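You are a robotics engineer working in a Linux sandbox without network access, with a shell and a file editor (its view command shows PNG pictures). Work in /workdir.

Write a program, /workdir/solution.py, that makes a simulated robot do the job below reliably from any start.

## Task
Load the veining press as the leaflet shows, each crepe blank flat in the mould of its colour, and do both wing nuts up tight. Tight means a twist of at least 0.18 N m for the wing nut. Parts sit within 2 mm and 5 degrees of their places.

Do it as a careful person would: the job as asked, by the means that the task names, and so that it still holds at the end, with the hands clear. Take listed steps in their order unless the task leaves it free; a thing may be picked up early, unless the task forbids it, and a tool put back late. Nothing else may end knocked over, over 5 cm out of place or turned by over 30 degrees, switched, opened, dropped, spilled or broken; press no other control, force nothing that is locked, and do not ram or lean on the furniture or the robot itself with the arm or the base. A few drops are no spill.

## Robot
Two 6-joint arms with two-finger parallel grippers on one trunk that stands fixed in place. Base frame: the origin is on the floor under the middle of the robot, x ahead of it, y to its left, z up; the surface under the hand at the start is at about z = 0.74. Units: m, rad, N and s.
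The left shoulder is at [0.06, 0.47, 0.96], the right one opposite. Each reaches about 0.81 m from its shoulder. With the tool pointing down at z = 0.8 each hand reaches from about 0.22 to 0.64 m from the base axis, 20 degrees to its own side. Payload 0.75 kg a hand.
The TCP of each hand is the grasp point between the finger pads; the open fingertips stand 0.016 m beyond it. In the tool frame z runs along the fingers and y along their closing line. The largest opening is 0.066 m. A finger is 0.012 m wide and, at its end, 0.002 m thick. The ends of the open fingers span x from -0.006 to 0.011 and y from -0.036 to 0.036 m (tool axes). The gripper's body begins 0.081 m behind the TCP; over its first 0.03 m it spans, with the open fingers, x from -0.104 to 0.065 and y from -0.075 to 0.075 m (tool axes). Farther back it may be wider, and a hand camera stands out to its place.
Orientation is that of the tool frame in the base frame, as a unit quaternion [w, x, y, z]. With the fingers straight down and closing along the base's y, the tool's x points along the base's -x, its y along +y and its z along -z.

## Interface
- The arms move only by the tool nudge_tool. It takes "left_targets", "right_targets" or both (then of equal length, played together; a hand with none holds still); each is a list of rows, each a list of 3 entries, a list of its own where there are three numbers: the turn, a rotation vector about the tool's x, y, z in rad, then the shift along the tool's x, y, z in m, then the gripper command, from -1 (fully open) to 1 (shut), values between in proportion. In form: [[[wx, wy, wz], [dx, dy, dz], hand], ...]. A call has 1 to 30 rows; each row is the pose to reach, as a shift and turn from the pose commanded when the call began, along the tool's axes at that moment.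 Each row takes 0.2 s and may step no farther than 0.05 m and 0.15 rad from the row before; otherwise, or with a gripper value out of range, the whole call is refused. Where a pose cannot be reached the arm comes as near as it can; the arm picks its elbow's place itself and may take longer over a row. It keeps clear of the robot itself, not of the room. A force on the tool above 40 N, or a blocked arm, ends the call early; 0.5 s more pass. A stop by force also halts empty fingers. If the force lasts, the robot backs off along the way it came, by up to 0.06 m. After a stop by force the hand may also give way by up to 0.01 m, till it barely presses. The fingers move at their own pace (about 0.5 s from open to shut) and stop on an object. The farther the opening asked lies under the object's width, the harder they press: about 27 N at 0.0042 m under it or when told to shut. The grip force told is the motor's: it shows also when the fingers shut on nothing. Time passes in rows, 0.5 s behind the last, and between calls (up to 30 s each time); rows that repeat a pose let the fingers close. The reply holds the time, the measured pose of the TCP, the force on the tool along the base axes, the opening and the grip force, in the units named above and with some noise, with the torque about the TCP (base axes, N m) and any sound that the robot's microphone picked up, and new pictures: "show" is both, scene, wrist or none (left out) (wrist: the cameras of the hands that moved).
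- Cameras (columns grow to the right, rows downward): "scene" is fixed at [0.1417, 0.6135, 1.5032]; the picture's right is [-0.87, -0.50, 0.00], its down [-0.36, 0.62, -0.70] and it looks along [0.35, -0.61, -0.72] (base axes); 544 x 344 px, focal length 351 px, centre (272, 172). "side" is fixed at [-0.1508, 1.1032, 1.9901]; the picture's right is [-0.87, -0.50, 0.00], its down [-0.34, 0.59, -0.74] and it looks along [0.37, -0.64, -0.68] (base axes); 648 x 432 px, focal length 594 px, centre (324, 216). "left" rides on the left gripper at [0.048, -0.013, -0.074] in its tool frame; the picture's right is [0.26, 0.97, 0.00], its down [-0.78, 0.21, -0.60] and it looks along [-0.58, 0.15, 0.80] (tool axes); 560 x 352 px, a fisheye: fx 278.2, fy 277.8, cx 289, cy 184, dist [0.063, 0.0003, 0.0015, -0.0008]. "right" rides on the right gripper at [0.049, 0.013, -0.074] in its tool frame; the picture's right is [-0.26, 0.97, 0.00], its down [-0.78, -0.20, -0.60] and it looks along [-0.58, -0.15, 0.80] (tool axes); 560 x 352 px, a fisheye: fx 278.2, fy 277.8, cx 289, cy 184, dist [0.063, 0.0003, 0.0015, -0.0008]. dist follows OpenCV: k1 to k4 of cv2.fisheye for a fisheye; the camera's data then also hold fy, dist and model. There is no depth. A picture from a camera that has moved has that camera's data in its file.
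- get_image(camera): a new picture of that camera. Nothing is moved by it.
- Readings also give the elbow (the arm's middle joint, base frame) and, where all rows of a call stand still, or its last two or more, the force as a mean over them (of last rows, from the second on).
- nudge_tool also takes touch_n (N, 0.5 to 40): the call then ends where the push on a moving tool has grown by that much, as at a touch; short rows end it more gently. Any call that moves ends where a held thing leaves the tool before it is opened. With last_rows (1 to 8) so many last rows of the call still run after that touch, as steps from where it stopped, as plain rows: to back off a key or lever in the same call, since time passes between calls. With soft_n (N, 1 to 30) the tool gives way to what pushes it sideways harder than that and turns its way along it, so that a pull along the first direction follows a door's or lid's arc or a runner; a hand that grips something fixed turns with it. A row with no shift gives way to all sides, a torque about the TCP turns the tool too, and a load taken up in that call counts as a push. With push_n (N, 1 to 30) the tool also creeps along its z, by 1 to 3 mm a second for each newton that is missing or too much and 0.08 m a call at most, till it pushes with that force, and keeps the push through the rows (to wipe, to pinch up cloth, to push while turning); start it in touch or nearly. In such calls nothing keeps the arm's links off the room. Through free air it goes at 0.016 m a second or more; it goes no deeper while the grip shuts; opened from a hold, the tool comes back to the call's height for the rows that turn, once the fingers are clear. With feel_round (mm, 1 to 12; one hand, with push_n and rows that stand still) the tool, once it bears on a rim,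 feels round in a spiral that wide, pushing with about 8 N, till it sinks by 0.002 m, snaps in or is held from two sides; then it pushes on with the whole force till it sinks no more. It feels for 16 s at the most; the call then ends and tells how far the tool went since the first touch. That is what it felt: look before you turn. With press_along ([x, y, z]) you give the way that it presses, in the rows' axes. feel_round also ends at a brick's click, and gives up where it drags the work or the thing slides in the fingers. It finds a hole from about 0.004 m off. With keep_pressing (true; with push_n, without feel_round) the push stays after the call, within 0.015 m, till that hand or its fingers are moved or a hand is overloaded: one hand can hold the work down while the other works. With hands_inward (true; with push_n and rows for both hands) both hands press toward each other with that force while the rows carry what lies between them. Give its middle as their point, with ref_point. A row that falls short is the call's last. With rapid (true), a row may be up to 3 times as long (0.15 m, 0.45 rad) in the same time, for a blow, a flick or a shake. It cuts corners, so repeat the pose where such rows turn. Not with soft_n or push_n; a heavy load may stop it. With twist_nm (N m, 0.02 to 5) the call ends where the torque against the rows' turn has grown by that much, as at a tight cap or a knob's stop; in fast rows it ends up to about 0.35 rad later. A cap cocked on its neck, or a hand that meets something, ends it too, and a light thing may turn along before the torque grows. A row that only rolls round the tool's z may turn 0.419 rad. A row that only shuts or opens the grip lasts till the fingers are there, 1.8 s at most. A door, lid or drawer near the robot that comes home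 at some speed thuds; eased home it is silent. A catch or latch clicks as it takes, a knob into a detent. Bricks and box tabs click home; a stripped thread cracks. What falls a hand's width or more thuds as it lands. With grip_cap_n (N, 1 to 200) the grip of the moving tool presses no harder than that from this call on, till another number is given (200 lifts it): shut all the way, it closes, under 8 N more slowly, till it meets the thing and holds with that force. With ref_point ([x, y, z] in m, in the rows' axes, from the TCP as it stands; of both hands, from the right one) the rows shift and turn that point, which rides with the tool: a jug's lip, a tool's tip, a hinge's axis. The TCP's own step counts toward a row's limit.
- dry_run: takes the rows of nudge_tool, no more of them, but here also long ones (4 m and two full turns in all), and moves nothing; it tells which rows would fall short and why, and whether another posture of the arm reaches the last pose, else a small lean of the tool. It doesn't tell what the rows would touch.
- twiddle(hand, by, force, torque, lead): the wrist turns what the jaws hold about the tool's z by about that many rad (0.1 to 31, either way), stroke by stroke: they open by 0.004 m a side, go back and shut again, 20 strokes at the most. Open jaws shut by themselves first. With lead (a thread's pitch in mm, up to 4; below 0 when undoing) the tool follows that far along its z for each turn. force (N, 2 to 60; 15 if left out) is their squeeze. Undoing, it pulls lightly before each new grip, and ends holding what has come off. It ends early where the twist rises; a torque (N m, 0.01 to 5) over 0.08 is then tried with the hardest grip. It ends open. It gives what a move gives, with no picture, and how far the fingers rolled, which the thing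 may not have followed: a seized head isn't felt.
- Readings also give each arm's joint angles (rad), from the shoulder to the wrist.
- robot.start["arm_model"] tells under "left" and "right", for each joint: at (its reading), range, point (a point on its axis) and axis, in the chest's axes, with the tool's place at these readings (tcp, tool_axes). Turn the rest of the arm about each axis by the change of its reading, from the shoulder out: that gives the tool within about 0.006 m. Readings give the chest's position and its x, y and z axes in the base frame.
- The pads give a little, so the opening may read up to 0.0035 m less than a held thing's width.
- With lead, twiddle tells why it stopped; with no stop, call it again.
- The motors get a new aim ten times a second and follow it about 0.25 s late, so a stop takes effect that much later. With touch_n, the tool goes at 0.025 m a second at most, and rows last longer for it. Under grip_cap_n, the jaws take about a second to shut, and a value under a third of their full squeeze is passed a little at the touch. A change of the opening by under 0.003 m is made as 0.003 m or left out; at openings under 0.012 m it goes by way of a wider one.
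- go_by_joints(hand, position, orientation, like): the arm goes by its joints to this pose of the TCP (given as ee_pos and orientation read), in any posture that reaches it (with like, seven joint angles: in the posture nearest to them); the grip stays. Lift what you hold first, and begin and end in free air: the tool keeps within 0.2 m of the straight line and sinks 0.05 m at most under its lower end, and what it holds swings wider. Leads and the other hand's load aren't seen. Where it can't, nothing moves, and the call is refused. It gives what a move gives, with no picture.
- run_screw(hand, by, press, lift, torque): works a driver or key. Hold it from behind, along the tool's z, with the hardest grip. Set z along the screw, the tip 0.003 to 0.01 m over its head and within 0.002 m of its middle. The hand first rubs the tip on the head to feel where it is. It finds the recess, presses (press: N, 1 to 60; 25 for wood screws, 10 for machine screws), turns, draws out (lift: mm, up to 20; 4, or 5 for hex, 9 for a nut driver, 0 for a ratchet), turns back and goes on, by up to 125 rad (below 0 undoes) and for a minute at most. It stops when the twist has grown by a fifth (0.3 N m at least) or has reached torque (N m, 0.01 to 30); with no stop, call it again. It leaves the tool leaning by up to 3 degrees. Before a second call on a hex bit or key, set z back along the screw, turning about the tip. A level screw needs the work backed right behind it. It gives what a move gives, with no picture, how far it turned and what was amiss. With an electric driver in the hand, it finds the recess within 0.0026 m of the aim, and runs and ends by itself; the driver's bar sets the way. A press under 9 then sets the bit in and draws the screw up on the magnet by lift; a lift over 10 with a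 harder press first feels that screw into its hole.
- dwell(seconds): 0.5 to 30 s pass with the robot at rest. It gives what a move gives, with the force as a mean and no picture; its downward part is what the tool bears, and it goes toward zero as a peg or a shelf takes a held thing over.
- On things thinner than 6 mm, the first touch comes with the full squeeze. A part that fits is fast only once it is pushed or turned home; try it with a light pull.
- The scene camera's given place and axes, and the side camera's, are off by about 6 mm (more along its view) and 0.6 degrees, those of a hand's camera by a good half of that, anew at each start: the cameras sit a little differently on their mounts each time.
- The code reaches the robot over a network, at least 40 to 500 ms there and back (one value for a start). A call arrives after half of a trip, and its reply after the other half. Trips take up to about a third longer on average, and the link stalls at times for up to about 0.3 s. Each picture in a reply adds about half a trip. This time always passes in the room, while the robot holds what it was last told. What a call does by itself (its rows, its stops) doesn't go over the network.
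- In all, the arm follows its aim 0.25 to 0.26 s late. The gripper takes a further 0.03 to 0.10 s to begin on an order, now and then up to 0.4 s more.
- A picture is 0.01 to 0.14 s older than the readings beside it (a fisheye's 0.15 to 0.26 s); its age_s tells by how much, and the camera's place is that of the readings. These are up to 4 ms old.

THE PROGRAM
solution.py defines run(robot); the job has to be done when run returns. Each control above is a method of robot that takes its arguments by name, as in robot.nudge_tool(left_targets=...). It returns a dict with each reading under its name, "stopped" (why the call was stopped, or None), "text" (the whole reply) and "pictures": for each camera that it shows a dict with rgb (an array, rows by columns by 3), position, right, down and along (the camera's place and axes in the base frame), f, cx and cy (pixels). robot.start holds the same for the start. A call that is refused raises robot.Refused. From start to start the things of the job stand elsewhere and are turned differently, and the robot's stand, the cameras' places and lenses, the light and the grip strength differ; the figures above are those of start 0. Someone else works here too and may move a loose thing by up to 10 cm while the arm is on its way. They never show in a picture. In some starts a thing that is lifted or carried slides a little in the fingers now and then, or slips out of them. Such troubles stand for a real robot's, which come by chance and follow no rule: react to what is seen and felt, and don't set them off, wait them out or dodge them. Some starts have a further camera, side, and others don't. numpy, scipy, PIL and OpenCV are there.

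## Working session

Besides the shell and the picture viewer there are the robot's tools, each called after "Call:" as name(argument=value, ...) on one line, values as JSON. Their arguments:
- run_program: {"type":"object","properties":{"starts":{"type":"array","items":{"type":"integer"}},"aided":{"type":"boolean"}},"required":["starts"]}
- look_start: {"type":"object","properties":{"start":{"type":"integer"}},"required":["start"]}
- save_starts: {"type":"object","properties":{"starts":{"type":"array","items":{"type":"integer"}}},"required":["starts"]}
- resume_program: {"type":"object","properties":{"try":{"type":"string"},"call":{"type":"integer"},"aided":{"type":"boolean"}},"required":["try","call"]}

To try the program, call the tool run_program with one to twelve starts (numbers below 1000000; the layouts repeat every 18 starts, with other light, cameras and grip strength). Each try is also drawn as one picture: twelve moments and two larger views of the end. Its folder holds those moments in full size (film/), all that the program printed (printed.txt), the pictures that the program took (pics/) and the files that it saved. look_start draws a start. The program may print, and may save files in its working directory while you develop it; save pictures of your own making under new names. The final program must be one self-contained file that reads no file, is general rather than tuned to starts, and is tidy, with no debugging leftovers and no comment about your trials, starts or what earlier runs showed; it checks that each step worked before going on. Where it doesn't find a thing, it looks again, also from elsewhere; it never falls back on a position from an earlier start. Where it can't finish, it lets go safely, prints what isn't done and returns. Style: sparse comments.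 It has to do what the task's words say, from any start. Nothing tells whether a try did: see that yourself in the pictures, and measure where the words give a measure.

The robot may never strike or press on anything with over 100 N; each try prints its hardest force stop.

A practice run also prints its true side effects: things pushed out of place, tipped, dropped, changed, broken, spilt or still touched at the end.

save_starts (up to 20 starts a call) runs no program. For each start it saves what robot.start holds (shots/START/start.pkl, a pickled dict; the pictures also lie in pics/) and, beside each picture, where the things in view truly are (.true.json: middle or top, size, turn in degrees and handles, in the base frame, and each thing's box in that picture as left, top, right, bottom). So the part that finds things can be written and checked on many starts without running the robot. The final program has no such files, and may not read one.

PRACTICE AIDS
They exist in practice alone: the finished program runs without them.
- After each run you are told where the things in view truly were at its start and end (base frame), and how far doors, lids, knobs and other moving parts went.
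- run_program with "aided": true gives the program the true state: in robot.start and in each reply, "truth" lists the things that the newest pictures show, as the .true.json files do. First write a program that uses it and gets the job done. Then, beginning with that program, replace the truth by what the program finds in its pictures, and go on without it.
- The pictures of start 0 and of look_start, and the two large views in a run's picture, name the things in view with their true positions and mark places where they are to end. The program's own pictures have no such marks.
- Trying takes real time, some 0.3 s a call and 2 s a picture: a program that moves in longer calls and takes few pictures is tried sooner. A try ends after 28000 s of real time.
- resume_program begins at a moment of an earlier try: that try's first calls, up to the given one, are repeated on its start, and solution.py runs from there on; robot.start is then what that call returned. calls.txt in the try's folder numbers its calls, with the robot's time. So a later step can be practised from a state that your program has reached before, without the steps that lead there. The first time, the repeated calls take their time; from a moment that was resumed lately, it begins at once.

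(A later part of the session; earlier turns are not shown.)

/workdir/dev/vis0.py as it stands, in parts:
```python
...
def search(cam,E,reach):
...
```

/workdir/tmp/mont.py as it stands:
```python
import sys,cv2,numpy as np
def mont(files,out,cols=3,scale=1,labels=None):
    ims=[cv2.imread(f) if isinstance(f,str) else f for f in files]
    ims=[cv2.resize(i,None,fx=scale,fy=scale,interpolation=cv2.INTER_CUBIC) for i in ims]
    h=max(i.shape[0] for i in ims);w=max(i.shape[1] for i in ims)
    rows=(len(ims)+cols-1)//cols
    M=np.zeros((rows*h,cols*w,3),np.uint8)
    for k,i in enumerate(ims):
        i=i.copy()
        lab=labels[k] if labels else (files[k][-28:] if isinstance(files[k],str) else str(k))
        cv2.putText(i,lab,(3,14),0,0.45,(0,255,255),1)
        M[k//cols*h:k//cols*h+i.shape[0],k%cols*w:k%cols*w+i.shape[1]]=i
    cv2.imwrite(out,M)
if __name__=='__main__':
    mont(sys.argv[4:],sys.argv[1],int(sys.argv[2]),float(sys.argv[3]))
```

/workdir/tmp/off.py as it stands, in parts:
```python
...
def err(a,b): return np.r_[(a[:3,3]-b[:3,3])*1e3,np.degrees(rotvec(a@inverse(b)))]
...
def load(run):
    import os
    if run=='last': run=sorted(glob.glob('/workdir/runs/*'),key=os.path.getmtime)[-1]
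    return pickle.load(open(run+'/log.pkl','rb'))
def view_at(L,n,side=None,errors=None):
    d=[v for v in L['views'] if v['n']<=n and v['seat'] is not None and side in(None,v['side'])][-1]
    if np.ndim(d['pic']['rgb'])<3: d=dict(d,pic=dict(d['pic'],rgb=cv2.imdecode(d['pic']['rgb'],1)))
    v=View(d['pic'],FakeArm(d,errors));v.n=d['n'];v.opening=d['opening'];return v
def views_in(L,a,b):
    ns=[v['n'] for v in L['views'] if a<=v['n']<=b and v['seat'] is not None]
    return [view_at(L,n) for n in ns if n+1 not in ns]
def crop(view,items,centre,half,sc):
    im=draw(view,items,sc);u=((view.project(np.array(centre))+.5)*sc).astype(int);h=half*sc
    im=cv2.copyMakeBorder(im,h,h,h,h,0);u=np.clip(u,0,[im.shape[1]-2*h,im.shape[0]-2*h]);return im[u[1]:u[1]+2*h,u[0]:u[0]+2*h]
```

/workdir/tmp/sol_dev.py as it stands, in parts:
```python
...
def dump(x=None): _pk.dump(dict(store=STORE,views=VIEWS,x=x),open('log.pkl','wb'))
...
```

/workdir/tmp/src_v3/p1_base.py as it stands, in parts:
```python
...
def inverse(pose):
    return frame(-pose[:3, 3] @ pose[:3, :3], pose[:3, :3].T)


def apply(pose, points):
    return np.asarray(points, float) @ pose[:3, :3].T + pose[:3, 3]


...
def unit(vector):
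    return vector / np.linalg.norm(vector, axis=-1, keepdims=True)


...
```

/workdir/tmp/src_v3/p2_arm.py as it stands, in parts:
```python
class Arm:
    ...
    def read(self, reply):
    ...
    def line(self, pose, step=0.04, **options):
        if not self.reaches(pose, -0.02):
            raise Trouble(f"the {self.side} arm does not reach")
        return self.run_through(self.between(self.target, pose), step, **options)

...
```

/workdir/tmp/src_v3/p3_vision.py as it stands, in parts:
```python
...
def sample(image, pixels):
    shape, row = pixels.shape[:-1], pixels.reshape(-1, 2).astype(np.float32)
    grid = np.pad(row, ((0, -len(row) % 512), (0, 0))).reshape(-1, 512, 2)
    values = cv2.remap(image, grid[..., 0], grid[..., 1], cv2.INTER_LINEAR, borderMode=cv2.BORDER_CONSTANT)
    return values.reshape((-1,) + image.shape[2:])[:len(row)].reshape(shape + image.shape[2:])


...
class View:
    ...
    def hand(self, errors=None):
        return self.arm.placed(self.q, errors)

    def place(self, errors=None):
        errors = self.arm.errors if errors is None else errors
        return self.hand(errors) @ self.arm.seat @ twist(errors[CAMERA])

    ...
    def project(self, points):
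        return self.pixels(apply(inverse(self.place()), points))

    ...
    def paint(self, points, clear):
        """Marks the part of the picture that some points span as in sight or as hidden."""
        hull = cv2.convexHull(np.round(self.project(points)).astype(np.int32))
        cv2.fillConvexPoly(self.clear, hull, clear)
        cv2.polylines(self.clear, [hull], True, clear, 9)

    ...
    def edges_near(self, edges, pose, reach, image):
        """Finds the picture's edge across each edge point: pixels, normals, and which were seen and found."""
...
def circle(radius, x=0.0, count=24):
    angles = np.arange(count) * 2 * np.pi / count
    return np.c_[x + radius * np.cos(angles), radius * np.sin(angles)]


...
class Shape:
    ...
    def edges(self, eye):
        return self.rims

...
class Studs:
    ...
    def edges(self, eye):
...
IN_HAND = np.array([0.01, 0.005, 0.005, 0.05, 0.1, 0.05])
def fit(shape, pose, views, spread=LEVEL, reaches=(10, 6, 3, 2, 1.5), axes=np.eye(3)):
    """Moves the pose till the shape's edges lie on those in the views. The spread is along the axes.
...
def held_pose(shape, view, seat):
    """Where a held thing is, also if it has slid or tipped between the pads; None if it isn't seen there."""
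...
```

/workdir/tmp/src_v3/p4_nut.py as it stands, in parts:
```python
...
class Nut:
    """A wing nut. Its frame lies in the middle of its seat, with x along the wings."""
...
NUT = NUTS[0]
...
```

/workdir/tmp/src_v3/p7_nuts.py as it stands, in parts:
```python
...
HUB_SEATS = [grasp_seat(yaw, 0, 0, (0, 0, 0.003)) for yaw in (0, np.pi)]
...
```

```bash
cd /workdir; cat > tmp/a9.py <<'E'
exec(open('tmp/off.py').read())
L=load('runs/084_start55')
ims=[]
for n in (711,713,716,720,725,755,757,759,768,775):
    v=view_at(L,n,'right')
    seat=HUB_SEATS[0]
    gap = v.opening / 2 - 0.003
    v.paint(apply(v.hand(), list(itertools.product((-0.025, 0.025), (-gap, gap), (0.005, 0.03)))), 1)
    p=held_pose(NUT,v,seat)
    axes=v.hand()[:3,:3]
    q,m0,s0=fit(NUT,v.hand()@seat,[v],IN_HAND*[1,1,.01,.01,.01,1],(10,6,3,2,1.5),axes)
    print(v.n,'open %.1f'%(v.opening*1e3),'flat fit m %.2f'%m0,err(inverse(v.hand())@q,seat),'| best',None if p is None else (err(inverse(v.hand())@p,seat),'%.2f'%fit(NUT,p,[v],np.full(6,1e-6),(1.5,))[1]))
    c=apply(v.hand()@seat,NUT.middle)
    ims+= [crop(v,[],c,55,3),crop(v,[(NUT,q)]+([(NUT,p)] if p is not None and 0 else []),c,55,3)]
cv2.imwrite('tmp/a.png',np.vstack([np.hstack(ims[i:i+4]) for i in range(0,len(ims),4)]))
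E
python3 tmp/a9.py
```

```text
711 open 14.7 flat fit m 0.74 [-0.06 -0.06  0.    0.   -0.   -0.39] | best (array([-0.06, -0.06,  0.  ,  0.  , -0.  , -0.39]), '0.73')
713 open 14.7 flat fit m 0.51 [-0.27 -0.28 -0.   -0.   -0.    0.1 ] | best (array([-0.27, -0.28, -0.  , -0.  , -0.  ,  0.1 ]), '0.51')
716 open 14.7 flat fit m 0.57 [-0.05 -0.23  0.    0.   -0.    0.13] | best (array([-0.05, -0.23,  0.  ,  0.  , -0.  ,  0.13]), '0.56')
720 open 14.7 flat fit m 0.59 [ 0.07 -0.22  0.    0.   -0.   -0.01] | best (array([ 0.07, -0.22,  0.  ,  0.  , -0.  , -0.01]), '0.59')
725 open 14.1 flat fit m 0.37 [ 0.53 -0.37 -0.    0.   -0.    1.06] | best None
755 open 14.7 flat fit m 0.59 [ 0.6   0.27  0.    0.    0.   -0.14] | best (array([ 0.6 ,  0.27,  0.  ,  0.  ,  0.  , -0.14]), '0.62')
757 open 14.7 flat fit m 0.67 [ 0.52  0.16 -0.   -0.   -0.   -0.45] | best (array([ 0.52,  0.16, -0.  , -0.  , -0.  , -0.45]), '0.67')
759 open 14.7 flat fit m 0.57 [ 0.42  0.07  0.   -0.    0.    0.37] | best (array([-1.45, -0.18,  2.67, -0.91, -1.59, -0.15]), '0.73')
768 open 14.7 flat fit m 0.53 [ 0.05  0.12  0.01 -0.    0.   -0.42] | best (array([-1.61, -0.08,  3.04, -0.81, -1.3 , -0.89]), '0.71')
771 open 14.7 flat fit m 0.64 [ 0.28  0.05  0.   -0.    0.   -0.72] | best (array([ 0.28,  0.05,  0.  , -0.  ,  0.  , -0.72]), '0.63')
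```

View /workdir/tmp/a.png

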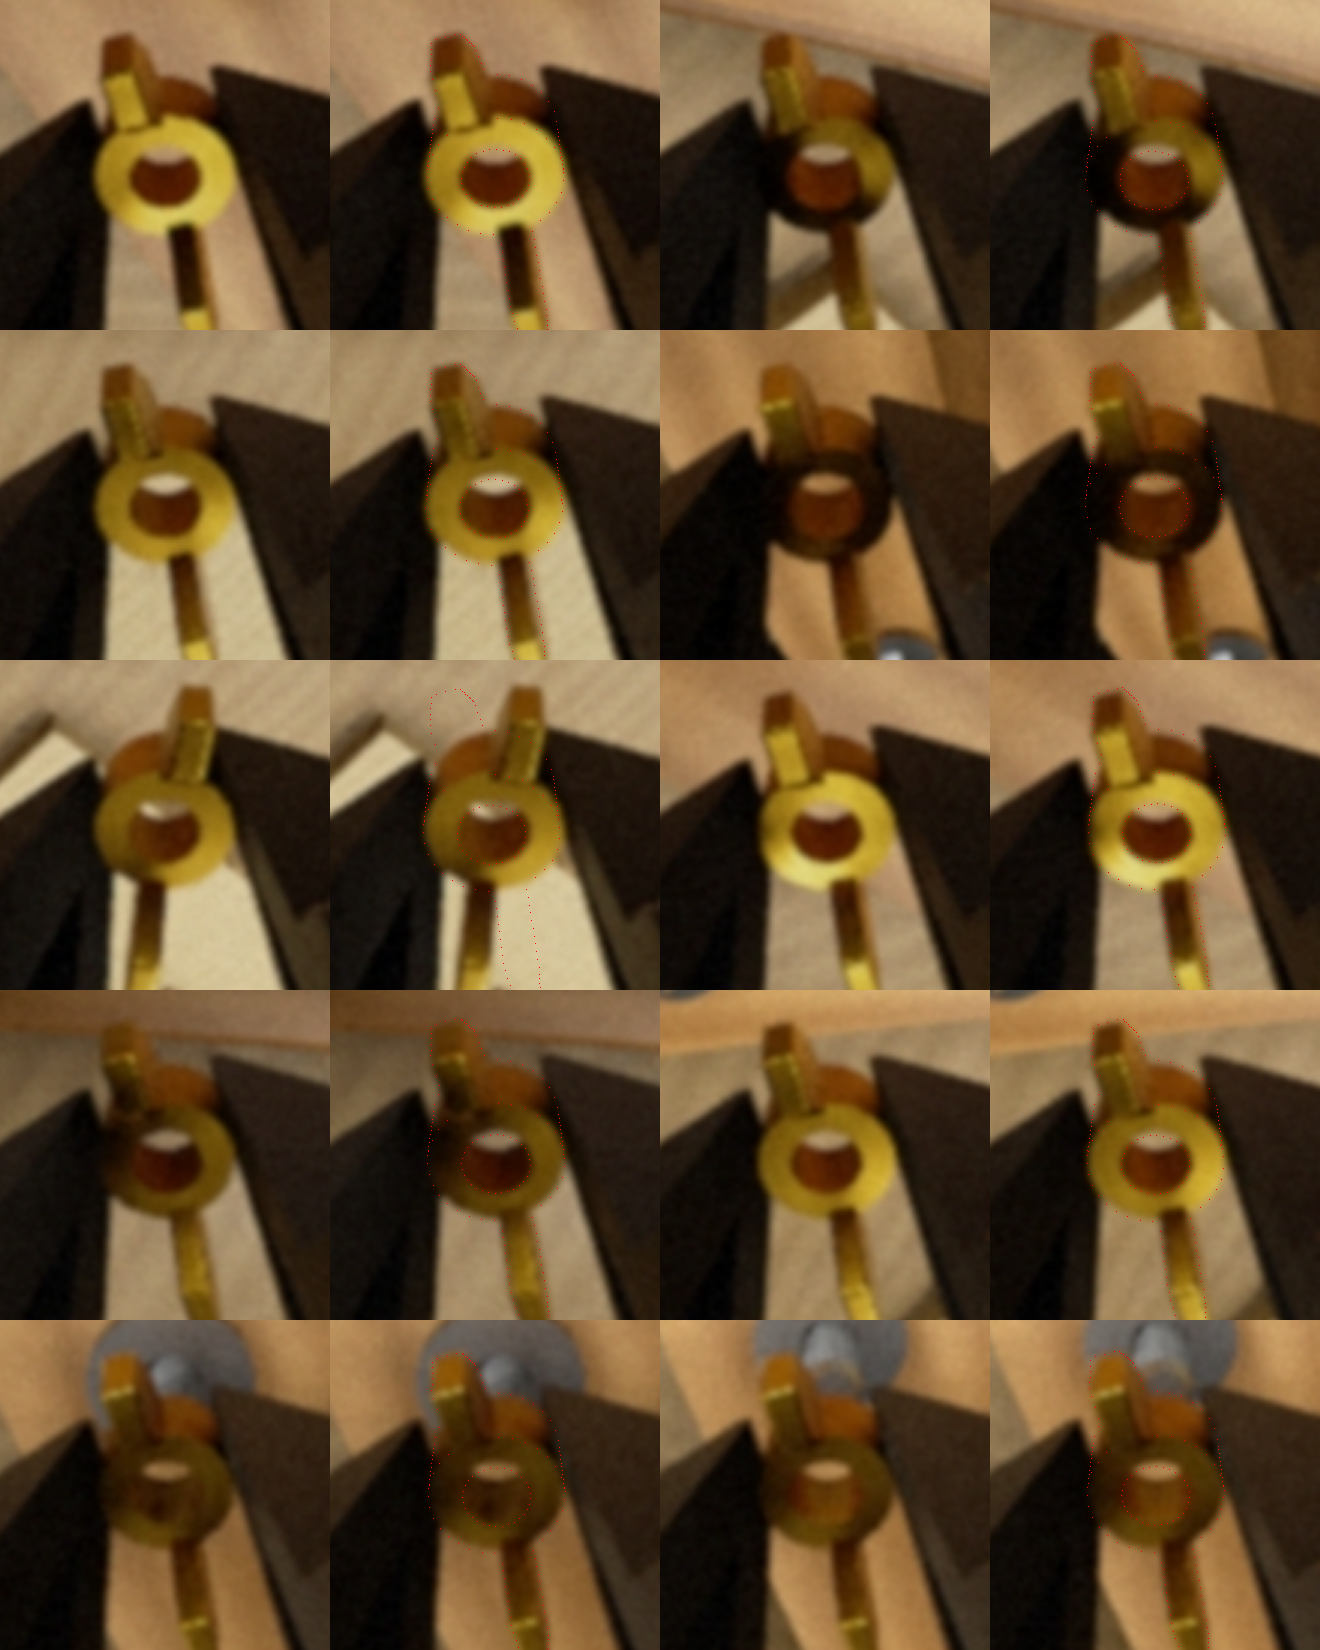

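```bash
cd /workdir; for r in runs/077_* runs/082_* runs/084_*; do awk -v r=$r '/pick right wing nut/{up=($0 ~ /toolz \[ *-?0\. +-?0\. +-1\.\]/ && $0 ~ /19\.\]/)} /nut_on_stud/{up=0} up && /held( wing nut|: LOST)/{print r, $0}' $r/dbg.txt; done | cut -c1-160; echo; for r in runs/077_* runs/082_* runs/084_*; do echo $r $(grep -c '!!' $r/dbg.txt) $(grep '!!' $r/dbg.txt | cut -d' ' -f4- | sed 's/.*TROUBLE//' | tr '\n' ';' | cut -c1-220); done
```

```text
runs/077_start34 1453 #679    held wing nut m 0.78 moved [-1.17  0.05 -0.51 -0.74 -7.16 -0.77]
runs/077_start34 2109 #1025    held wing nut m 0.75 moved [ 3.5   0.81 -3.96 -0.25  5.08  0.22]
runs/077_start34 2144 #1045    held wing nut m 0.66 moved [-1.6  -0.35  0.4  -0.67  5.28 -0.01]
runs/077_start34 2165 #1056    held wing nut m 0.59 moved [ 0.19  0.07 -0.   -0.    0.    0.54]
runs/077_start35 1371 #707    held wing nut m 0.76 moved [ 0.56 -0.16 -1.24  0.52  1.14 -0.6 ]
runs/077_start35 1821 #966    held wing nut m 0.59 moved [-0.01  0.06 -0.   -0.   -0.01  0.05]
runs/077_start36 1658 #818    held wing nut m 0.57 moved [-0.06  0.01  0.    0.    0.   -0.29]
runs/077_start36 2121 #1069    held wing nut m 0.52 moved [ 0.19 -0.34 -0.   -0.   -0.    2.1 ]
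runs/077_start36 2126 #1071    held wing nut m 0.57 moved [-0.18 -0.2  -0.   -0.   -0.    0.95]
runs/077_start37 1648 #871    held wing nut m 0.79 moved [ 2.62  0.23 -2.5   0.96  2.7  12.44]
runs/077_start37 1670 #881    held wing nut m 0.70 moved [0.01 0.2  0.   0.   0.   4.17]
runs/077_start38 1552 #764    held wing nut m 0.77 moved [-0.27  0.09 -0.74 -0.05 -3.56  0.14]
runs/077_start38 2004 #1018    held wing nut m 0.57 moved [ 0.07  0.12 -0.   -0.   -0.01 -0.72]
runs/077_start40 1980 #948    held wing nut m 0.74 moved [-0.14 -0.85  0.   -0.   -0.   -0.4 ]
runs/077_start40 2083 #1004    held wing nut m 0.54 moved [ 0.14 -0.12 -0.    0.   -0.   -7.  ]
runs/077_start40 2100 #1015    held wing nut m 0.57 moved [ 0.1   0.03 -0.    0.   -0.01 -0.44]
runs/077_start40 2147 #1046    held wing nut m 0.57 moved [ 0.39  0.01 -0.    0.   -0.01 -0.22]
runs/077_start40 2168 #1052    held wing nut m 0.65 moved [-1.01  0.56 -0.21 -2.02 -2.84 -0.72]
runs/077_start40 2181 #1060    held: LOST
runs/077_start40 2193 #1064    held wing nut m 0.68 moved [ 0.21 -0.16 -0.    0.   -0.   -5.42]
runs/077_start40 2199 #1066    held wing nut m 0.74 moved [-1.01 -0.37 -0.23  2.26 -5.51 -0.67]
runs/077_start40 2257 #1096    held wing nut m 0.81 moved [-0.66 -0.92 -0.01  0.   -0.01 -0.11]
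runs/077_start40 2325 #1129    held wing nut m 0.59 moved [-0.07 -0.   -0.   -0.   -0.01  0.22]
runs/077_start40 2332 #1132    held wing nut m 0.70 moved [-0.09  0.45 -1.21 -0.72 -2.29 -0.82]
runs/077_start40 2386 #1158    held: LOST
runs/077_start40 2399 #1163    held wing nut m 0.75 moved [ -0.5    0.87  -0.44  -1.99  -7.42 -27.77]
runs/077_start40 2468 #1195    held wing nut m 0.88 moved [ -1.15  -0.08   1.9    0.04  -1.68 -11.51]
runs/077_start40 2479 #1198    held wing nut m 0.55 moved [ 0.04 -0.11  0.   -0.    0.   -3.83]
runs/077_start40 2499 #1212    held wing nut m 0.65 moved [-0.87  0.13  0.62 -1.37 -3.58 -3.29]
runs/077_start40 2506 #1215    held wing nut m 0.59 moved [-0.01  0.09 -0.    0.   -0.   -0.49]
runs/077_start40 2526 #1225    held wing nut m 0.72 moved [ 0.59  0.4  -1.62 -1.   -0.81  0.08]
runs/077_start41 1355 #677    held wing nut m 0.73 moved [-0.46 -1.96  0.   -0.   -0.   -0.48]
runs/077_start41 1794 #951    held wing nut m 0.80 moved [ 0.04  0.13  0.01 -0.    0.   -5.96]
runs/082_start42 1507 #754    held wing nut m 0.69 moved [ 0.56  0.46  1.13 -1.94  8.61 35.24]
runs/082_start42 1520 #760    held wing nut m 0.74 moved [-1.18 -0.54 -0.45  4.54 -9.32 33.76]
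runs/082_start42 1572 #787    held wing nut m 0.68 moved [-0.93  1.08 -0.   -0.   -0.01  0.21]
runs/082_start42 1998 #1042    held wing nut m 0.59 moved [ 0.12 -0.02 -0.   -0.   -0.    0.17]
runs/082_start43 2170 #1193    held wing nut m 0.62 moved [-0.46 -0.76  2.8   1.16 10.96 -3.07]
runs/082_start43 2179 #1195    held wing nut m 0.56 moved [ 0.08  0.11  0.   -0.   -0.   -0.69]
runs/082_start43 2198 #1210    held wing nut m 0.55 moved [ 0.08  0.    0.    0.   -0.   -0.17]
runs/082_start43 2209 #1214    held wing nut m 0.58 moved [-0.08  0.07  0.    0.   -0.   -0.61]
runs/082_start43 2216 #1217    held wing nut m 0.59 moved [ 0.18 -0.05  0.    0.   -0.    0.31]
runs/082_start43 2284 #1248    held wing nut m 0.55 moved [ 0.19 -0.13 -0.   -0.    0.    0.38]
runs/082_start44 1463 #740    held wing nut m 0.77 moved [-1.29 -0.77  2.6  -0.09 -0.26 -0.81]
runs/082_start44 1481 #746    held wing nut m 0.58 moved [ 0.1  -0.32  0.   -0.   -0.    0.71]
runs/082_start46 1489 #643    held wing nut m 0.65 moved [-0.04 -1.31  3.7   3.53 20.   -2.18]
runs/082_start46 1582 #680    held wing nut m 0.59 moved [-0.29  0.45 -0.   -0.   -0.01 -0.2 ]
runs/082_start46 1599 #686    held wing nut m 0.59 moved [ 0.03 -0.27 -0.01 -0.   -0.01  0.75]
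runs/082_start46 2031 #903    held wing nut m 0.79 moved [-0.68  0.97 -0.2  -2.04 -1.69 -0.38]
runs/082_start47 1781 #995    held wing nut m 0.79 moved [ 0.03  0.1  -0.   -0.   -0.   -7.6 ]
runs/082_start47 1791 #1000    held wing nut m 0.70 moved [ 0.07 -0.04 -0.    0.   -0.   -3.38]
runs/082_start47 1799 #1007    held wing nut m 0.52 moved [-0.33  0.11 -0.    0.   -0.   -6.27]
runs/082_start47 2208 #1248    held wing nut m 0.69 moved [-0.32  0.03 -0.93  0.89 -3.84 -1.12]
runs/082_start48 1301 #680    held wing nut m 0.74 moved [ 0.15  0.17 -1.44  1.07 -3.51 -0.14]
runs/082_start48 1686 #911    held wing nut m 0.58 moved [ 0.09 -0.16 -0.   -0.   -0.    1.02]
runs/082_start49 1595 #804    held wing nut m 0.56 moved [ 0.15 -0.03 -0.   -0.   -0.01 -0.63]
runs/084_start50 1884 #817    held wing nut m 0.72 moved [-0.05 -1.09 -0.01  0.   -0.01 -1.18]
runs/084_start51 1809 #934    held wing nut m 0.67 moved [-1.1   0.09 -0.01 -0.   -0.01  0.9 ]
runs/084_start52 1738 #751    held wing nut m 0.79 moved [-0.24 -0.86 -0.01 -0.   -0.01 -1.06]
runs/084_start52 2170 #964    held wing nut m 0.72 moved [ 0.34 -1.11 -0.01 -0.   -0.01 -0.58]
runs/084_start53 1248 #648    held wing nut m 0.71 moved [-0.03 -2.17 -0.01  0.   -0.01 -0.15]
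runs/084_start53 1275 #661    held wing nut m 0.56 moved [ 0.07  0.09 -0.   -0.   -0.   -0.05]
runs/084_start53 1661 #896    held wing nut m 0.77 moved [-0.26 -0.83 -0.01  0.   -0.01 -0.55]
runs/084_start54 2199 #940    held wing nut m 0.59 moved [ 0.06 -0.    0.01  0.   -0.   -0.2 ]
runs/084_start55 1346 #713    held wing nut m 0.68 moved [ 0.03 -0.79  3.4   0.26 19.61  4.02]
runs/084_start55 1377 #725    held: LOST
runs/084_start55 1382 #727    held: LOST
runs/084_start55 1435 #757    held wing nut m 0.72 moved [ 2.63  0.52 -3.17 -0.4   3.77  0.5 ]
runs/084_start55 1459 #768    held wing nut m 0.70 moved [-3.61 -0.44  4.16 -0.63 -5.06 -0.35]
runs/084_start56 2268 #1180    held wing nut m 0.73 moved [-0.83  0.17  0.   -0.   -0.   -0.13]

runs/077_start34 3 a wing nut has tipped in the fingers; the fingers missed the wing nut; a wing nut has tipped in the fingers;
runs/077_start35 0
runs/077_start36 0
runs/077_start37 0
runs/077_start38 0
runs/077_start39 1 the wing nut is not in the fingers as it was;
runs/077_start40 3 the left arm was stopped on its way; the wing nut is not in the fingers as it was; the wing nut is not in the fingers as it was;
runs/077_start41 2 the cover mould is not in the fingers as it was; the pressure plate is not in the fingers as it was;
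runs/082_start42 2 the studs were not found; the right arm does not reach;
runs/082_start43 4 the leaf blank is not under the fingers; the right arm was stopped on its way; the wing nut is not in the fingers as it was; a wing nut has tipped in the fingers;
runs/082_start44 13 the cover mould is not in the fingers as it was; the fingers missed the wing nut; the wing nut was not found; the wing nut was not found; the wing nut was not found; the wing nut was not found; the wing nut was not foun
runs/082_start45 0
runs/082_start46 1 the right arm does not reach;
runs/082_start47 1 the petal blank is not under the fingers;
runs/082_start48 0
runs/082_start49 0
runs/084_start50 0
runs/084_start51 0
runs/084_start52 0
runs/084_start53 1 the right arm was stopped on its way;
runs/084_start54 0
runs/084_start55 2 the left arm was stopped on its way; the right arm does not reach;
runs/084_start56 0
runs/084_start62 0
```

```bash
cd /workdir; cat > tmp/a10.py <<'E'
exec(open('tmp/off.py').read())
import re,os
from multiprocessing import Pool
def job(r):
    L=load(r);spans=[];a=None;up=False
    for l in open(r+'/dbg.txt'):
        m=re.match(r'\s*\d+ #(\d+) (.*)',l)
        if not m: continue
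        n,t=int(m[1]),m[2]
        if t.startswith('pick right wing nut'): up=bool(re.search(r'19\.\]',t))
        if up and 'picked open' in t: a=n
        if a and ('nut_on_stud' in t or '!!' in t): spans.append((a,n));a=None;up=False
    out=[]
    for a,b in spans:
        for v in views_in(L,a,b):
            if v.arm.side!='right' or not 0.013<v.opening<0.016: continue
            gap = v.opening / 2 - 0.003
            v.paint(apply(v.hand(), list(itertools.product((-0.025, 0.025), (-gap, gap), (0.005, 0.03)))), 1)
            v.run=os.path.basename(r);v.span=a
            del v.tints
            v.image=v.image.astype(np.float16);v.tones=v.tones.astype(np.float16);v.clear=v.clear.astype(np.uint8)
            out.append({k:x for k,x in v.__dict__.items() if k!='arm'}|{'armd':v.arm.__dict__})
    return out
runs=sorted(glob.glob('runs/077_*')+glob.glob('runs/082_*')+glob.glob('runs/084_*'))
with Pool(4) as p: R_=sum(p.map(job,runs),[])
pickle.dump(R_,open('tmp/heldnuts.pkl','wb'));print(len(R_))
E
nproc; free -g | head -2; time python3 tmp/a10.py; ls -la tmp/heldnuts.pkl; df -h /workdir | tail -1
```

```text
2
               total        used        free      shared  buff/cache   available
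Mem:               3           0           3           0           0           3
359
-rw-r--r-- 1 agent agent 991070757 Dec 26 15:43 tmp/heldnuts.pkl
/dev/vda        252G   19G   63G  23% /
real	0m12.435s
user	0m17.490s
sys	0m3.447s
```

```bash
cd /workdir; rm tmp/heldnuts.pkl; cat > tmp/hn.py <<'E'
exec(open('tmp/off.py').read())
import re,os
from multiprocessing import Pool
RUNS=sorted(glob.glob('runs/077_*')+glob.glob('runs/082_*')+glob.glob('runs/084_*'))
def spans_of(r):
    L=load(r);spans=[];a=None;up=False
    for l in open(r+'/dbg.txt'):
        m=re.match(r'\s*\d+ #(\d+) (.*)',l)
        if not m: continue
        n,t=int(m[1]),m[2]
        if t.startswith('pick right wing nut'): up=bool(re.search(r'19\.\]',t))
        if up and 'picked open' in t: a=n
        if a and ('nut_on_stud' in t or '!!' in t): spans.append((a,n));a=None;up=False
    for a,b in spans:
        vs=[v for v in views_in(L,a,b) if v.arm.side=='right' and 0.013<v.opening<0.016]
        for v in vs:
            gap = v.opening / 2 - 0.003
            v.paint(apply(v.hand(), list(itertools.product((-0.025, 0.025), (-gap, gap), (0.005, 0.03)))), 1)
        yield a,vs
E
cat > tmp/a11.py <<'E'
exec(open('tmp/hn.py').read())
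def job(r):
    out=[]
    for a,vs in spans_of(r):
        rows=[]
        for v in vs:
            axes=v.hand()[:3,:3];seat=HUB_SEATS[0]
            q,m0,s0=fit(NUT,v.hand()@seat,[v],IN_HAND*[1,1,.01,.01,.01,1],(10,6,3,2,1.5),axes)
            p,m1,s1=fit(NUT,q,[v],IN_HAND*[1,1,2,.01,.01,1],(4,3,2,1.5,1.5),axes)
            p2,m2,s2=fit(NUT,p,[v],IN_HAND*[1,1,2,1,1,1],(4,3,2,1.5,1.5),axes)
            rows.append(np.r_[m0,m1,m2,err(inverse(v.hand())@p,seat)[:3],err(inverse(v.hand())@p2,seat)[:5]])
        rows=np.array(rows)
        out.append('%s %4d n%2d med %s | min m %s'%(r[-2:],a,len(rows),np.median(rows,0),rows.min(0)[:3]))
    return out
with Pool(2) as p:
    for o in p.map(job,RUNS): print('\n'.join(o))
E
time python3 tmp/a11.py
```

```text
34  657 n 7 med [ 0.69  0.71  0.73  0.87  0.09  0.28  0.86  0.24  0.21 -0.65 -1.13] | min m [0.52 0.66 0.71]
34  721 n 5 med [ 0.74  0.7   0.71 -0.33  0.04  0.45 -0.8  -0.06  0.93 -0.15 -0.92] | min m [0.65 0.63 0.65]
34 1023 n 7 med [ 0.64  0.62  0.73  0.21 -0.17 -0.12 -0.31  0.15  0.33 -1.28 -0.79] | min m [0.42 0.5  0.57]
34 1090 n 5 med [ 0.61  0.72  0.77  0.02 -0.05 -1.66 -0.61  0.11 -1.31 -0.98 -1.13] | min m [0.55 0.68 0.69]
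35  707 n 9 med [ 0.64  0.69  0.73 -0.16 -0.14 -1.11 -0.65 -0.04 -0.96 -0.71 -1.08] | min m [0.54 0.55 0.52]
35  957 n 5 med [ 0.65  0.69  0.69  0.14 -0.15 -0.32 -0.6  -0.1   0.48 -0.78 -1.23] | min m [0.57 0.58 0.62]
36  812 n 5 med [ 0.64  0.69  0.69  0.2  -0.23  1.06 -0.68 -0.33  1.95 -0.16 -1.23] | min m [0.53 0.54 0.59]
36 1050 n11 med [ 0.63  0.65  0.69  0.39 -0.25  0.3  -0.15 -0.31  0.83 -0.29 -1.36] | min m [0.54 0.53 0.58]
37  634 n 5 med [ 0.69  0.71  0.71 -0.82 -0.35 -0.13 -1.05 -0.32 -0.04 -0.06 -0.91] | min m [0.63 0.62 0.65]
37  867 n 5 med [ 0.41  0.41  0.45  0.15  0.   -0.62 -0.35  0.04 -0.14  0.5  -0.99] | min m [0.34 0.3  0.33]
38  750 n 9 med [ 0.57  0.68  0.66  1.49 -0.07 -2.74 -0.42 -0.28 -1.4   0.51 -2.32] | min m [0.46 0.58 0.62]
38 1011 n 5 med [ 0.69  0.69  0.72 -0.68 -0.21 -0.16 -1.38 -0.26  0.54 -0.39 -1.52] | min m [0.59 0.6  0.67]
39  694 n 5 med [ 0.69  0.65  0.67 -0.83 -0.06  0.26 -1.33 -0.02  0.67 -0.41 -1.15] | min m [0.66 0.63 0.65]
39  938 n 5 med [ 0.69  0.67  0.71  0.07  0.06 -0.01 -0.16  0.07  0.09 -0.72 -0.82] | min m [0.58 0.57 0.64]
40  713 n 5 med [ 0.65  0.67  0.67 -1.24 -0.29 -0.55 -1.83 -0.35  0.19 -0.17 -1.23] | min m [0.62 0.64 0.62]
40  948 n23 med [ 0.5   0.58  0.65 -0.37  0.17 -0.11 -1.53 -0.12  0.81  0.16 -1.59] | min m [0.36 0.37 0.37]
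40 1096 n16 med [ 0.57  0.65  0.69  0.48 -0.02 -1.43 -0.71 -0.1  -0.73 -0.19 -2.48] | min m [0.33 0.42 0.52]
40 1191 n25 med [ 0.32  0.38  0.4   1.93  0.53 -1.52  1.34  0.24 -1.34  0.31 -1.74] | min m [0.25 0.26 0.32]
41  677 n 9 med [ 0.65  0.67  0.69 -0.15 -0.29 -1.22 -0.37 -0.31 -1.12  0.06 -0.91] | min m [0.61 0.63 0.65]
41  948 n 5 med [ 0.65  0.72  0.71 -0.7  -0.05  1.05 -1.63 -0.04  2.18 -0.72 -1.67] | min m [0.51 0.5  0.62]
42  748 n 4 med [ 0.73  0.73  0.74  0.5   0.2   0.34 -0.37  0.11  1.07 -0.14 -1.56] | min m [0.44 0.45 0.5 ]
42  787 n 5 med [ 0.71  0.67  0.71 -1.26  0.23 -0.46 -2.2   0.05  0.64 -0.72 -1.56] | min m [0.57 0.6  0.58]
42 1023 n 5 med [ 0.65  0.66  0.68 -0.28  0.13  0.36 -0.95  0.03  0.78 -0.08 -1.13] | min m [0.59 0.6  0.57]
43  958 n 5 med [ 0.64  0.68  0.72  0.56  0.01 -0.69  0.24 -0.01 -0.4  -0.1  -0.97] | min m [0.6  0.61 0.68]
43 1189 n 5 med [ 0.62  0.64  0.68 -0.15  0.03 -1.23 -0.7   0.25 -0.61 -1.16 -1.28] | min m [0.3  0.59 0.6 ]
43 1242 n 5 med [ 0.67  0.64  0.7  -0.32  0.04  0.37 -1.17  0.1   1.21 -0.7  -1.41] | min m [0.54 0.55 0.66]
44  740 n 5 med [ 0.68  0.74  0.73 -1.01 -0.45  1.72 -1.91 -0.62  2.72  0.   -1.57] | min m [0.59 0.55 0.62]
45  885 n 7 med [ 0.65  0.69  0.74 -0.08  0.23 -0.49 -1.19  0.09  0.48 -0.61 -1.79] | min m [0.58 0.62 0.65]
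45 1218 n 9 med [ 0.68  0.74  0.76  0.28  0.14 -0.09 -0.49  0.12  0.72 -0.69 -1.61] | min m [0.6  0.52 0.56]
46  641 n 4 med [ 0.47  0.47  0.54 -0.25  0.04  0.37 -0.97 -0.36  1.3   1.47 -0.99] | min m [0.4  0.42 0.43]
46  680 n 5 med [ 0.67  0.68  0.71  0.44  0.05 -0.97  0.14 -0.18 -0.77  0.22 -1.  ] | min m [0.57 0.6  0.59]
46  903 n 7 med [ 0.68  0.74  0.71  0.44 -0.06 -0.24 -0.54 -0.11  0.82 -0.36 -1.51] | min m [0.49 0.6  0.63]
47  993 n 5 med [ 0.64  0.62  0.64  0.51  0.14  0.42 -0.39  0.23  1.29 -0.7  -1.36] | min m [0.39 0.4  0.42]
47 1224 n 5 med [ 0.64  0.68  0.67  0.11  0.1  -0.38 -0.3   0.2  -0.03 -0.74 -1.39] | min m [0.51 0.53 0.58]
48  676 n 5 med [ 0.63  0.66  0.72 -0.27 -0.02 -0.89 -1.05 -0.23 -0.61  0.6  -1.75] | min m [0.59 0.61 0.69]
48  905 n 9 med [ 0.72  0.68  0.72  0.92  0.01 -0.6   0.18 -0.09 -0.1  -0.38 -1.47] | min m [0.57 0.62 0.64]
49  788 n 5 med [ 0.56  0.6   0.67  0.59 -0.06 -0.51 -0.14 -0.07  0.13 -0.32 -1.64] | min m [0.56 0.55 0.58]
49 1009 n 5 med [ 0.6   0.68  0.67 -0.4  -0.15 -0.95 -1.32 -0.13  0.   -0.77 -1.51] | min m [0.51 0.6  0.64]
50  625 n 5 med [ 0.61  0.61  0.71  0.55  0.12 -0.46  0.02  0.17  0.05 -0.94 -1.14] | min m [0.54 0.57 0.67]
50  817 n 5 med [ 0.64  0.64  0.73  0.61  0.24 -0.01  0.05  0.15  0.46 -0.16 -1.25] | min m [0.6  0.6  0.65]
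51  694 n 5 med [ 0.64  0.62  0.7  -0.1  -0.24  0.33 -0.59 -0.04  0.83 -0.84 -0.67] | min m [0.63 0.61 0.59]
51  934 n 5 med [ 0.61  0.6   0.63  0.23 -0.16 -0.65 -0.61 -0.15  0.21 -0.39 -1.44] | min m [0.59 0.56 0.59]
52  751 n 5 med [ 0.73  0.7   0.71 -1.19 -0.08 -0.11 -1.81 -0.1   0.23 -0.19 -1.21] | min m [0.66 0.64 0.65]
52  964 n 7 med [ 0.63  0.62  0.68  0.33  0.01 -1.66 -0.51 -0.09 -0.6  -0.07 -1.59] | min m [0.5  0.58 0.59]
53  648 n 5 med [ 0.64  0.68  0.67 -0.64 -0.11 -0.71 -1.36 -0.29 -0.03 -0.4  -1.24] | min m [0.53 0.6  0.58]
53  896 n 5 med [ 0.73  0.75  0.73 -0.41 -0.08 -0.25 -1.11 -0.12  0.38 -0.71 -1.38] | min m [0.57 0.61 0.61]
54  716 n 5 med [ 0.66  0.65  0.66 -0.52 -0.28  0.44 -1.38 -0.3   1.4  -0.3  -1.39] | min m [0.61 0.62 0.63]
54  928 n 5 med [ 0.59  0.63  0.66 -0.91 -0.26 -0.3  -1.68 -0.32  0.4  -0.21 -1.42] | min m [0.56 0.56 0.58]
55  711 n 4 med [ 0.58  0.56  0.6   0.   -0.2   0.01 -0.77 -0.22  0.79  0.01 -1.32] | min m [0.51 0.53 0.51]
55  755 n 7 med [ 0.59  0.69  0.73 -0.51 -0.1   1.72 -1.54 -0.11  2.93 -0.62 -1.52] | min m [0.53 0.63 0.69]
55 1019 n 5 med [ 0.7   0.66  0.69 -0.38 -0.13  0.6  -1.38 -0.2   1.61 -0.31 -1.72] | min m [0.51 0.57 0.57]
56  949 n 5 med [ 0.68  0.7   0.71 -0.96 -0.14 -0.52 -1.97 -0.13  0.14 -0.44 -1.75] | min m [0.64 0.63 0.6 ]
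56 1180 n 5 med [ 0.68  0.69  0.74  0.15 -0.11  0.21 -0.89 -0.13  1.38 -0.45 -1.5 ] | min m [0.64 0.64 0.65]
62  720 n 5 med [ 0.63  0.66  0.71 -0.93 -0.1   0.94 -1.52  0.    1.54 -0.49 -1.17] | min m [0.62 0.62 0.68]
62  964 n 5 med [ 0.71  0.69  0.7   0.33  0.01  0.   -0.25  0.04  0.75  0.02 -1.12] | min m [0.61 0.62 0.64]
real	0m18.830s
user	0m32.385s
sys	0m1.681s
```

```bash
cd /workdir; cat > tmp/a12.py <<'E'
exec(open('tmp/hn.py').read())
def job(r):
    out=[];ims=[]
    for a,vs in spans_of(r):
        for v in vs:
            axes=v.hand()[:3,:3];seat=HUB_SEATS[0]
            q,m0,s0=fit(NUT,v.hand()@seat,[v],IN_HAND*[1,1,.01,.01,.01,1],(10,6,3,2,1.5),axes)
            if m0<0.58 or abs(err(inverse(v.hand())@q,seat)[5])>3: continue
            eye=apply(inverse(q),v.place()[:3,3]);E=NUT.edges(eye)
            found,across,seen,good=v.edges_near(E,q,2.5,v.image)
            miss=((found-v.project(apply(q,E[:,:3])))*across).sum(1)
            # rectified picture on a plane through the nut's middle, facing a nominal eye
            e0=np.array([-0.048,0.013,0.093]) if eye[0]<0 else np.array([0.048,-0.013,0.093])
            n=unit(e0-NUT.middle);u=unit(np.cross(Z,n));w=np.cross(n,u)
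            g=np.mgrid[0.024:-0.024:960j,-0.016:0.016:640j]
            P=NUT.middle+g[0][...,None]*w+g[1][...,None]*u
            im=sample(v.image,v.project(apply(q,P)))
            t=((NUT.middle-eye)@n)/((E[:,:3]-eye)@n);F=eye+(E[:,:3]-eye)*t[:,None]-NUT.middle
            uv=np.c_[(F@u+0.016)/0.032*639,(0.024-F@w)/0.048*959]
            d=v.project(apply(q,NUT.middle+F+1e-4*u))-v.project(apply(q,NUT.middle+F));d2=v.project(apply(q,NUT.middle+F-1e-4*w))-v.project(apply(q,NUT.middle+F))
            J=np.stack([d,d2],2);dv=np.linalg.solve(J,(miss[:,None]*across)[...,None])[...,0]*1e-4/0.032*639
            out.append(np.c_[uv,dv,seen,good,miss])
            gx=np.linalg.norm(np.gradient(cv2.GaussianBlur(im,(0,0),3),axis=0),axis=2);gy=np.linalg.norm(np.gradient(cv2.GaussianBlur(im,(0,0),3),axis=1),axis=2)
            ims.append(np.dstack([im,np.sqrt(np.hypot(gx,gy))]))
    return out,(np.sum(ims,0) if ims else 0),len(ims)
with Pool(2) as p: R_=p.map(job,RUNS)
A=np.vstack(sum([r[0] for r in R_],[]));im=sum(r[1] for r in R_)/sum(r[2] for r in R_)
a=np.clip(im[...,2::-1]*260,0,255).astype(np.uint8).copy();b=cv2.cvtColor(np.clip(im[...,3]/im[...,3].max()*255,0,255).astype(np.uint8),cv2.COLOR_GRAY2BGR)
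cells=np.round(A[:,:2]/16).astype(int)
for c in np.unique(cells,axis=0):
    s=A[(cells==c).all(1)]
    if len(s)<60: continue
    p=s[:,:2].mean(0);g=s[s[:,5]>0];frac=((s[:,5]>0)&(abs(s[:,6])<0.8)).sum()/max(s[:,4].sum(),1)
    col=(0,255,0) if frac>0.7 else (0,255,255) if frac>0.4 else (0,0,255)
    if s[:,4].mean()<0.3: col=(255,0,0)
    for I in (a,b):
        cv2.circle(I,tuple(p.astype(int)),2,col,-1)
        if len(g)>10: cv2.line(I,tuple(p.astype(int)),tuple((p+np.median(g[:,2:4],0)).astype(int)),col,1)
cv2.imwrite('tmp/a.png',np.hstack([a,b]))
E
time python3 tmp/a12.py
```

```text
real	0m23.829s
user	0m43.082s
sys	0m2.334s
```

View /workdir/tmp/a.png

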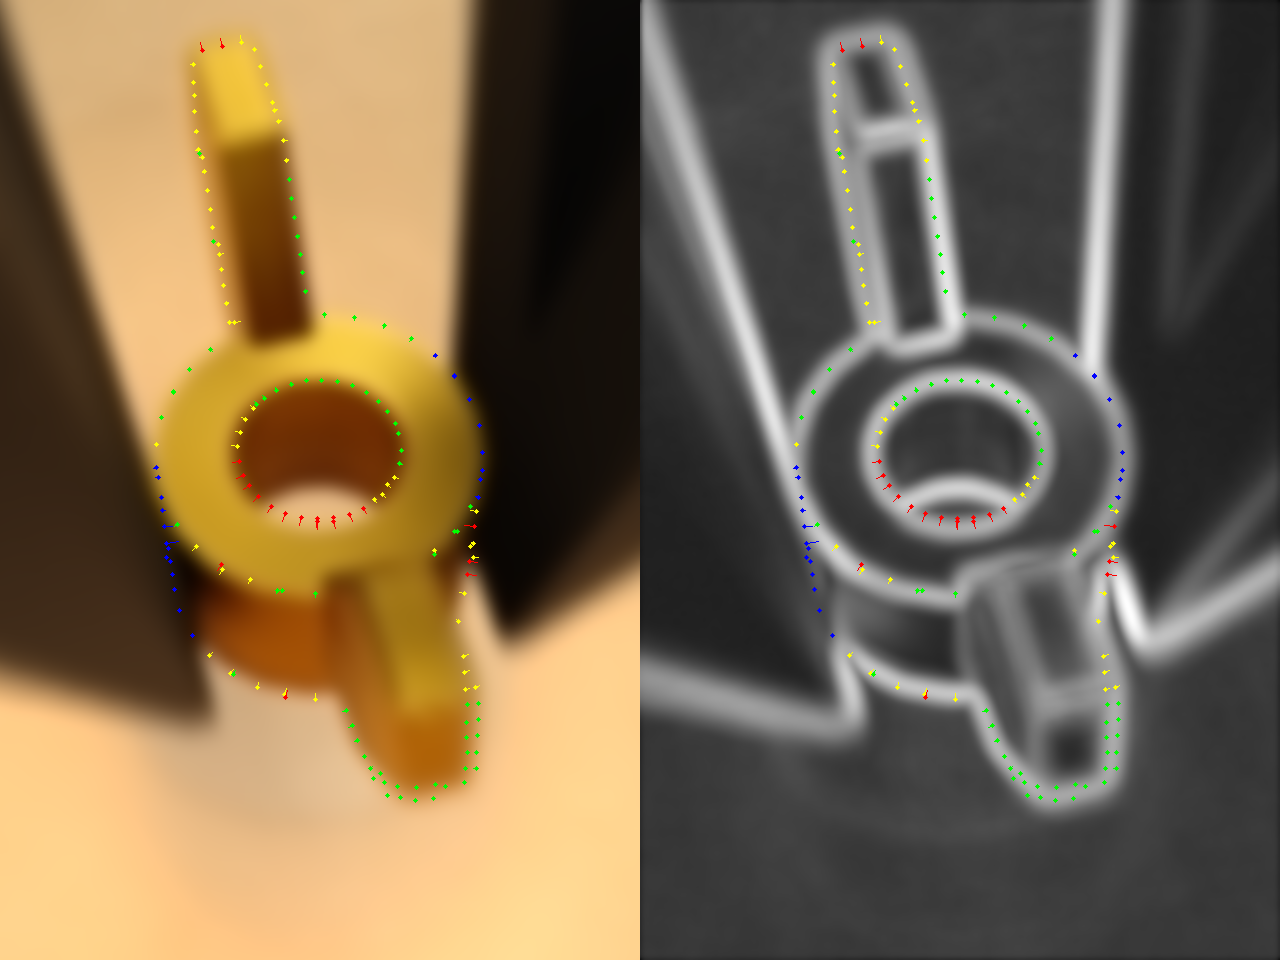

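```bash
cd /workdir; cat > tmp/a13.py <<'E'
exec(open('tmp/hn.py').read())
import sys
W0=WING.copy()
def setmodel(p):
    global BORE_RADIUS,HUB_RADIUS,WING,WING_THICKNESS
    BORE_RADIUS,HUB_RADIUS,WING_THICKNESS=p[0]*1e-3,p[1]*1e-3,p[2]*1e-3
    WING=W0.copy();WING[1:5]+=np.array(p[3:5])*1e-3;WING[3]+=np.array(p[5:7])*1e-3
    return Nut()
P=eval(sys.argv[1])
def job(r):
    out=[];models=[]
    vs_all=[v for a,vs in spans_of(r) for v in vs[:5]]
    keep=[]
    N=setmodel([4,8,3,0,0,0,0])
    for v in vs_all:
        q,m0,s0=fit(N,v.hand()@HUB_SEATS[0],[v],IN_HAND*[1,1,.01,.01,.01,1],(10,6,3,2,1.5),v.hand()[:3,:3])
        if m0>0.48 and abs(err(inverse(v.hand())@q,HUB_SEATS[0])[5])<6: keep.append((v,q))
    for p in P:
        N=setmodel(p);rows=[]
        for v,q in keep:
            axes=v.hand()[:3,:3]
            a,m0,_=fit(N,q,[v],IN_HAND*[1,1,.01,.01,.01,1],(3,2,1.5),axes)
            b,m1,_=fit(N,a,[v],IN_HAND,(3,2,1.5),axes)
            rows.append(np.r_[m0,m1,err(inverse(v.hand())@a,inverse(v.hand())@q)[:2],err(inverse(v.hand())@b,HUB_SEATS[0])[:5]])
        out.append(rows)
    return np.array(out)
with Pool(2) as p: A=np.concatenate([a for a in p.map(job,RUNS) if a.ndim==3],1)
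np.set_printoptions(precision=3)
for p,a in zip(P,A): print(p,a[:,:2].mean(0),np.median(a[:,2:],0))
E
time python3 tmp/a13.py "[[4,8,3,0,0,0,0],[4.2,8,3,0,0,0,0],[4.4,8,3,0,0,0,0],[4.3,8.15,3,0,0,0,0],[4.3,8,2.8,0,0,0,0],[4.3,8,3.2,0,0,0,0],[4.3,8,3,0.3,0,0,0],[4.3,8,3,-0.3,0,0,0],[4.3,8,3,0,0.4,0,0],[4.3,8,3,0,-0.4,0,0],[4.3,8,3,0,0,0.5,0],[4.3,8,3,0,0,-0.5,0],[4.3,8,3,0,0,0,0]]"
```

```text
[4, 8, 3, 0, 0, 0, 0] [0.657 0.697] [-0.001  0.004 -0.699 -0.119  0.414 -0.25  -1.149]
[4.2, 8, 3, 0, 0, 0, 0] [0.736 0.788] [ 0.07   0.046 -0.975 -0.109  0.988 -0.357 -1.264]
[4.4, 8, 3, 0, 0, 0, 0] [0.705 0.79 ] [ 0.053  0.027 -1.341 -0.145  1.581 -0.519 -1.421]
[4.3, 8.15, 3, 0, 0, 0, 0] [0.72  0.797] [ 0.066  0.029 -1.496 -0.174  1.759 -0.581 -1.688]
[4.3, 8, 2.8, 0, 0, 0, 0] [0.715 0.783] [ 0.105  0.048 -0.993 -0.045  1.086 -0.74  -1.278]
[4.3, 8, 3.2, 0, 0, 0, 0] [0.756 0.819] [ 0.071  0.054 -1.362 -0.222  1.481 -0.191 -1.418]
[4.3, 8, 3, 0.3, 0, 0, 0] [0.698 0.764] [ 0.067  0.042 -1.125 -0.156  1.37  -0.453 -0.773]
[4.3, 8, 3, -0.3, 0, 0, 0] [0.742 0.811] [ 0.152  0.072 -1.14  -0.069  1.003 -0.524 -2.092]
[4.3, 8, 3, 0, 0.4, 0, 0] [0.759 0.817] [ 0.12   0.073 -1.06  -0.069  1.005 -0.436 -1.594]
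[4.3, 8, 3, 0, -0.4, 0, 0] [0.711 0.786] [ 0.054  0.023 -1.315 -0.18   1.588 -0.467 -1.133]
[4.3, 8, 3, 0, 0, 0.5, 0] [0.745 0.806] [ 0.072  0.049 -1.169 -0.147  1.273 -0.311 -1.355]
[4.3, 8, 3, 0, 0, -0.5, 0] [0.73  0.803] [ 0.092  0.033 -1.183 -0.099  1.315 -0.702 -1.367]
[4.3, 8, 3, 0, 0, 0, 0] [0.739 0.8  ] [ 0.076  0.043 -1.204 -0.145  1.353 -0.439 -1.4  ]
real	0m43.880s
user	1m22.438s
sys	0m1.535s
```

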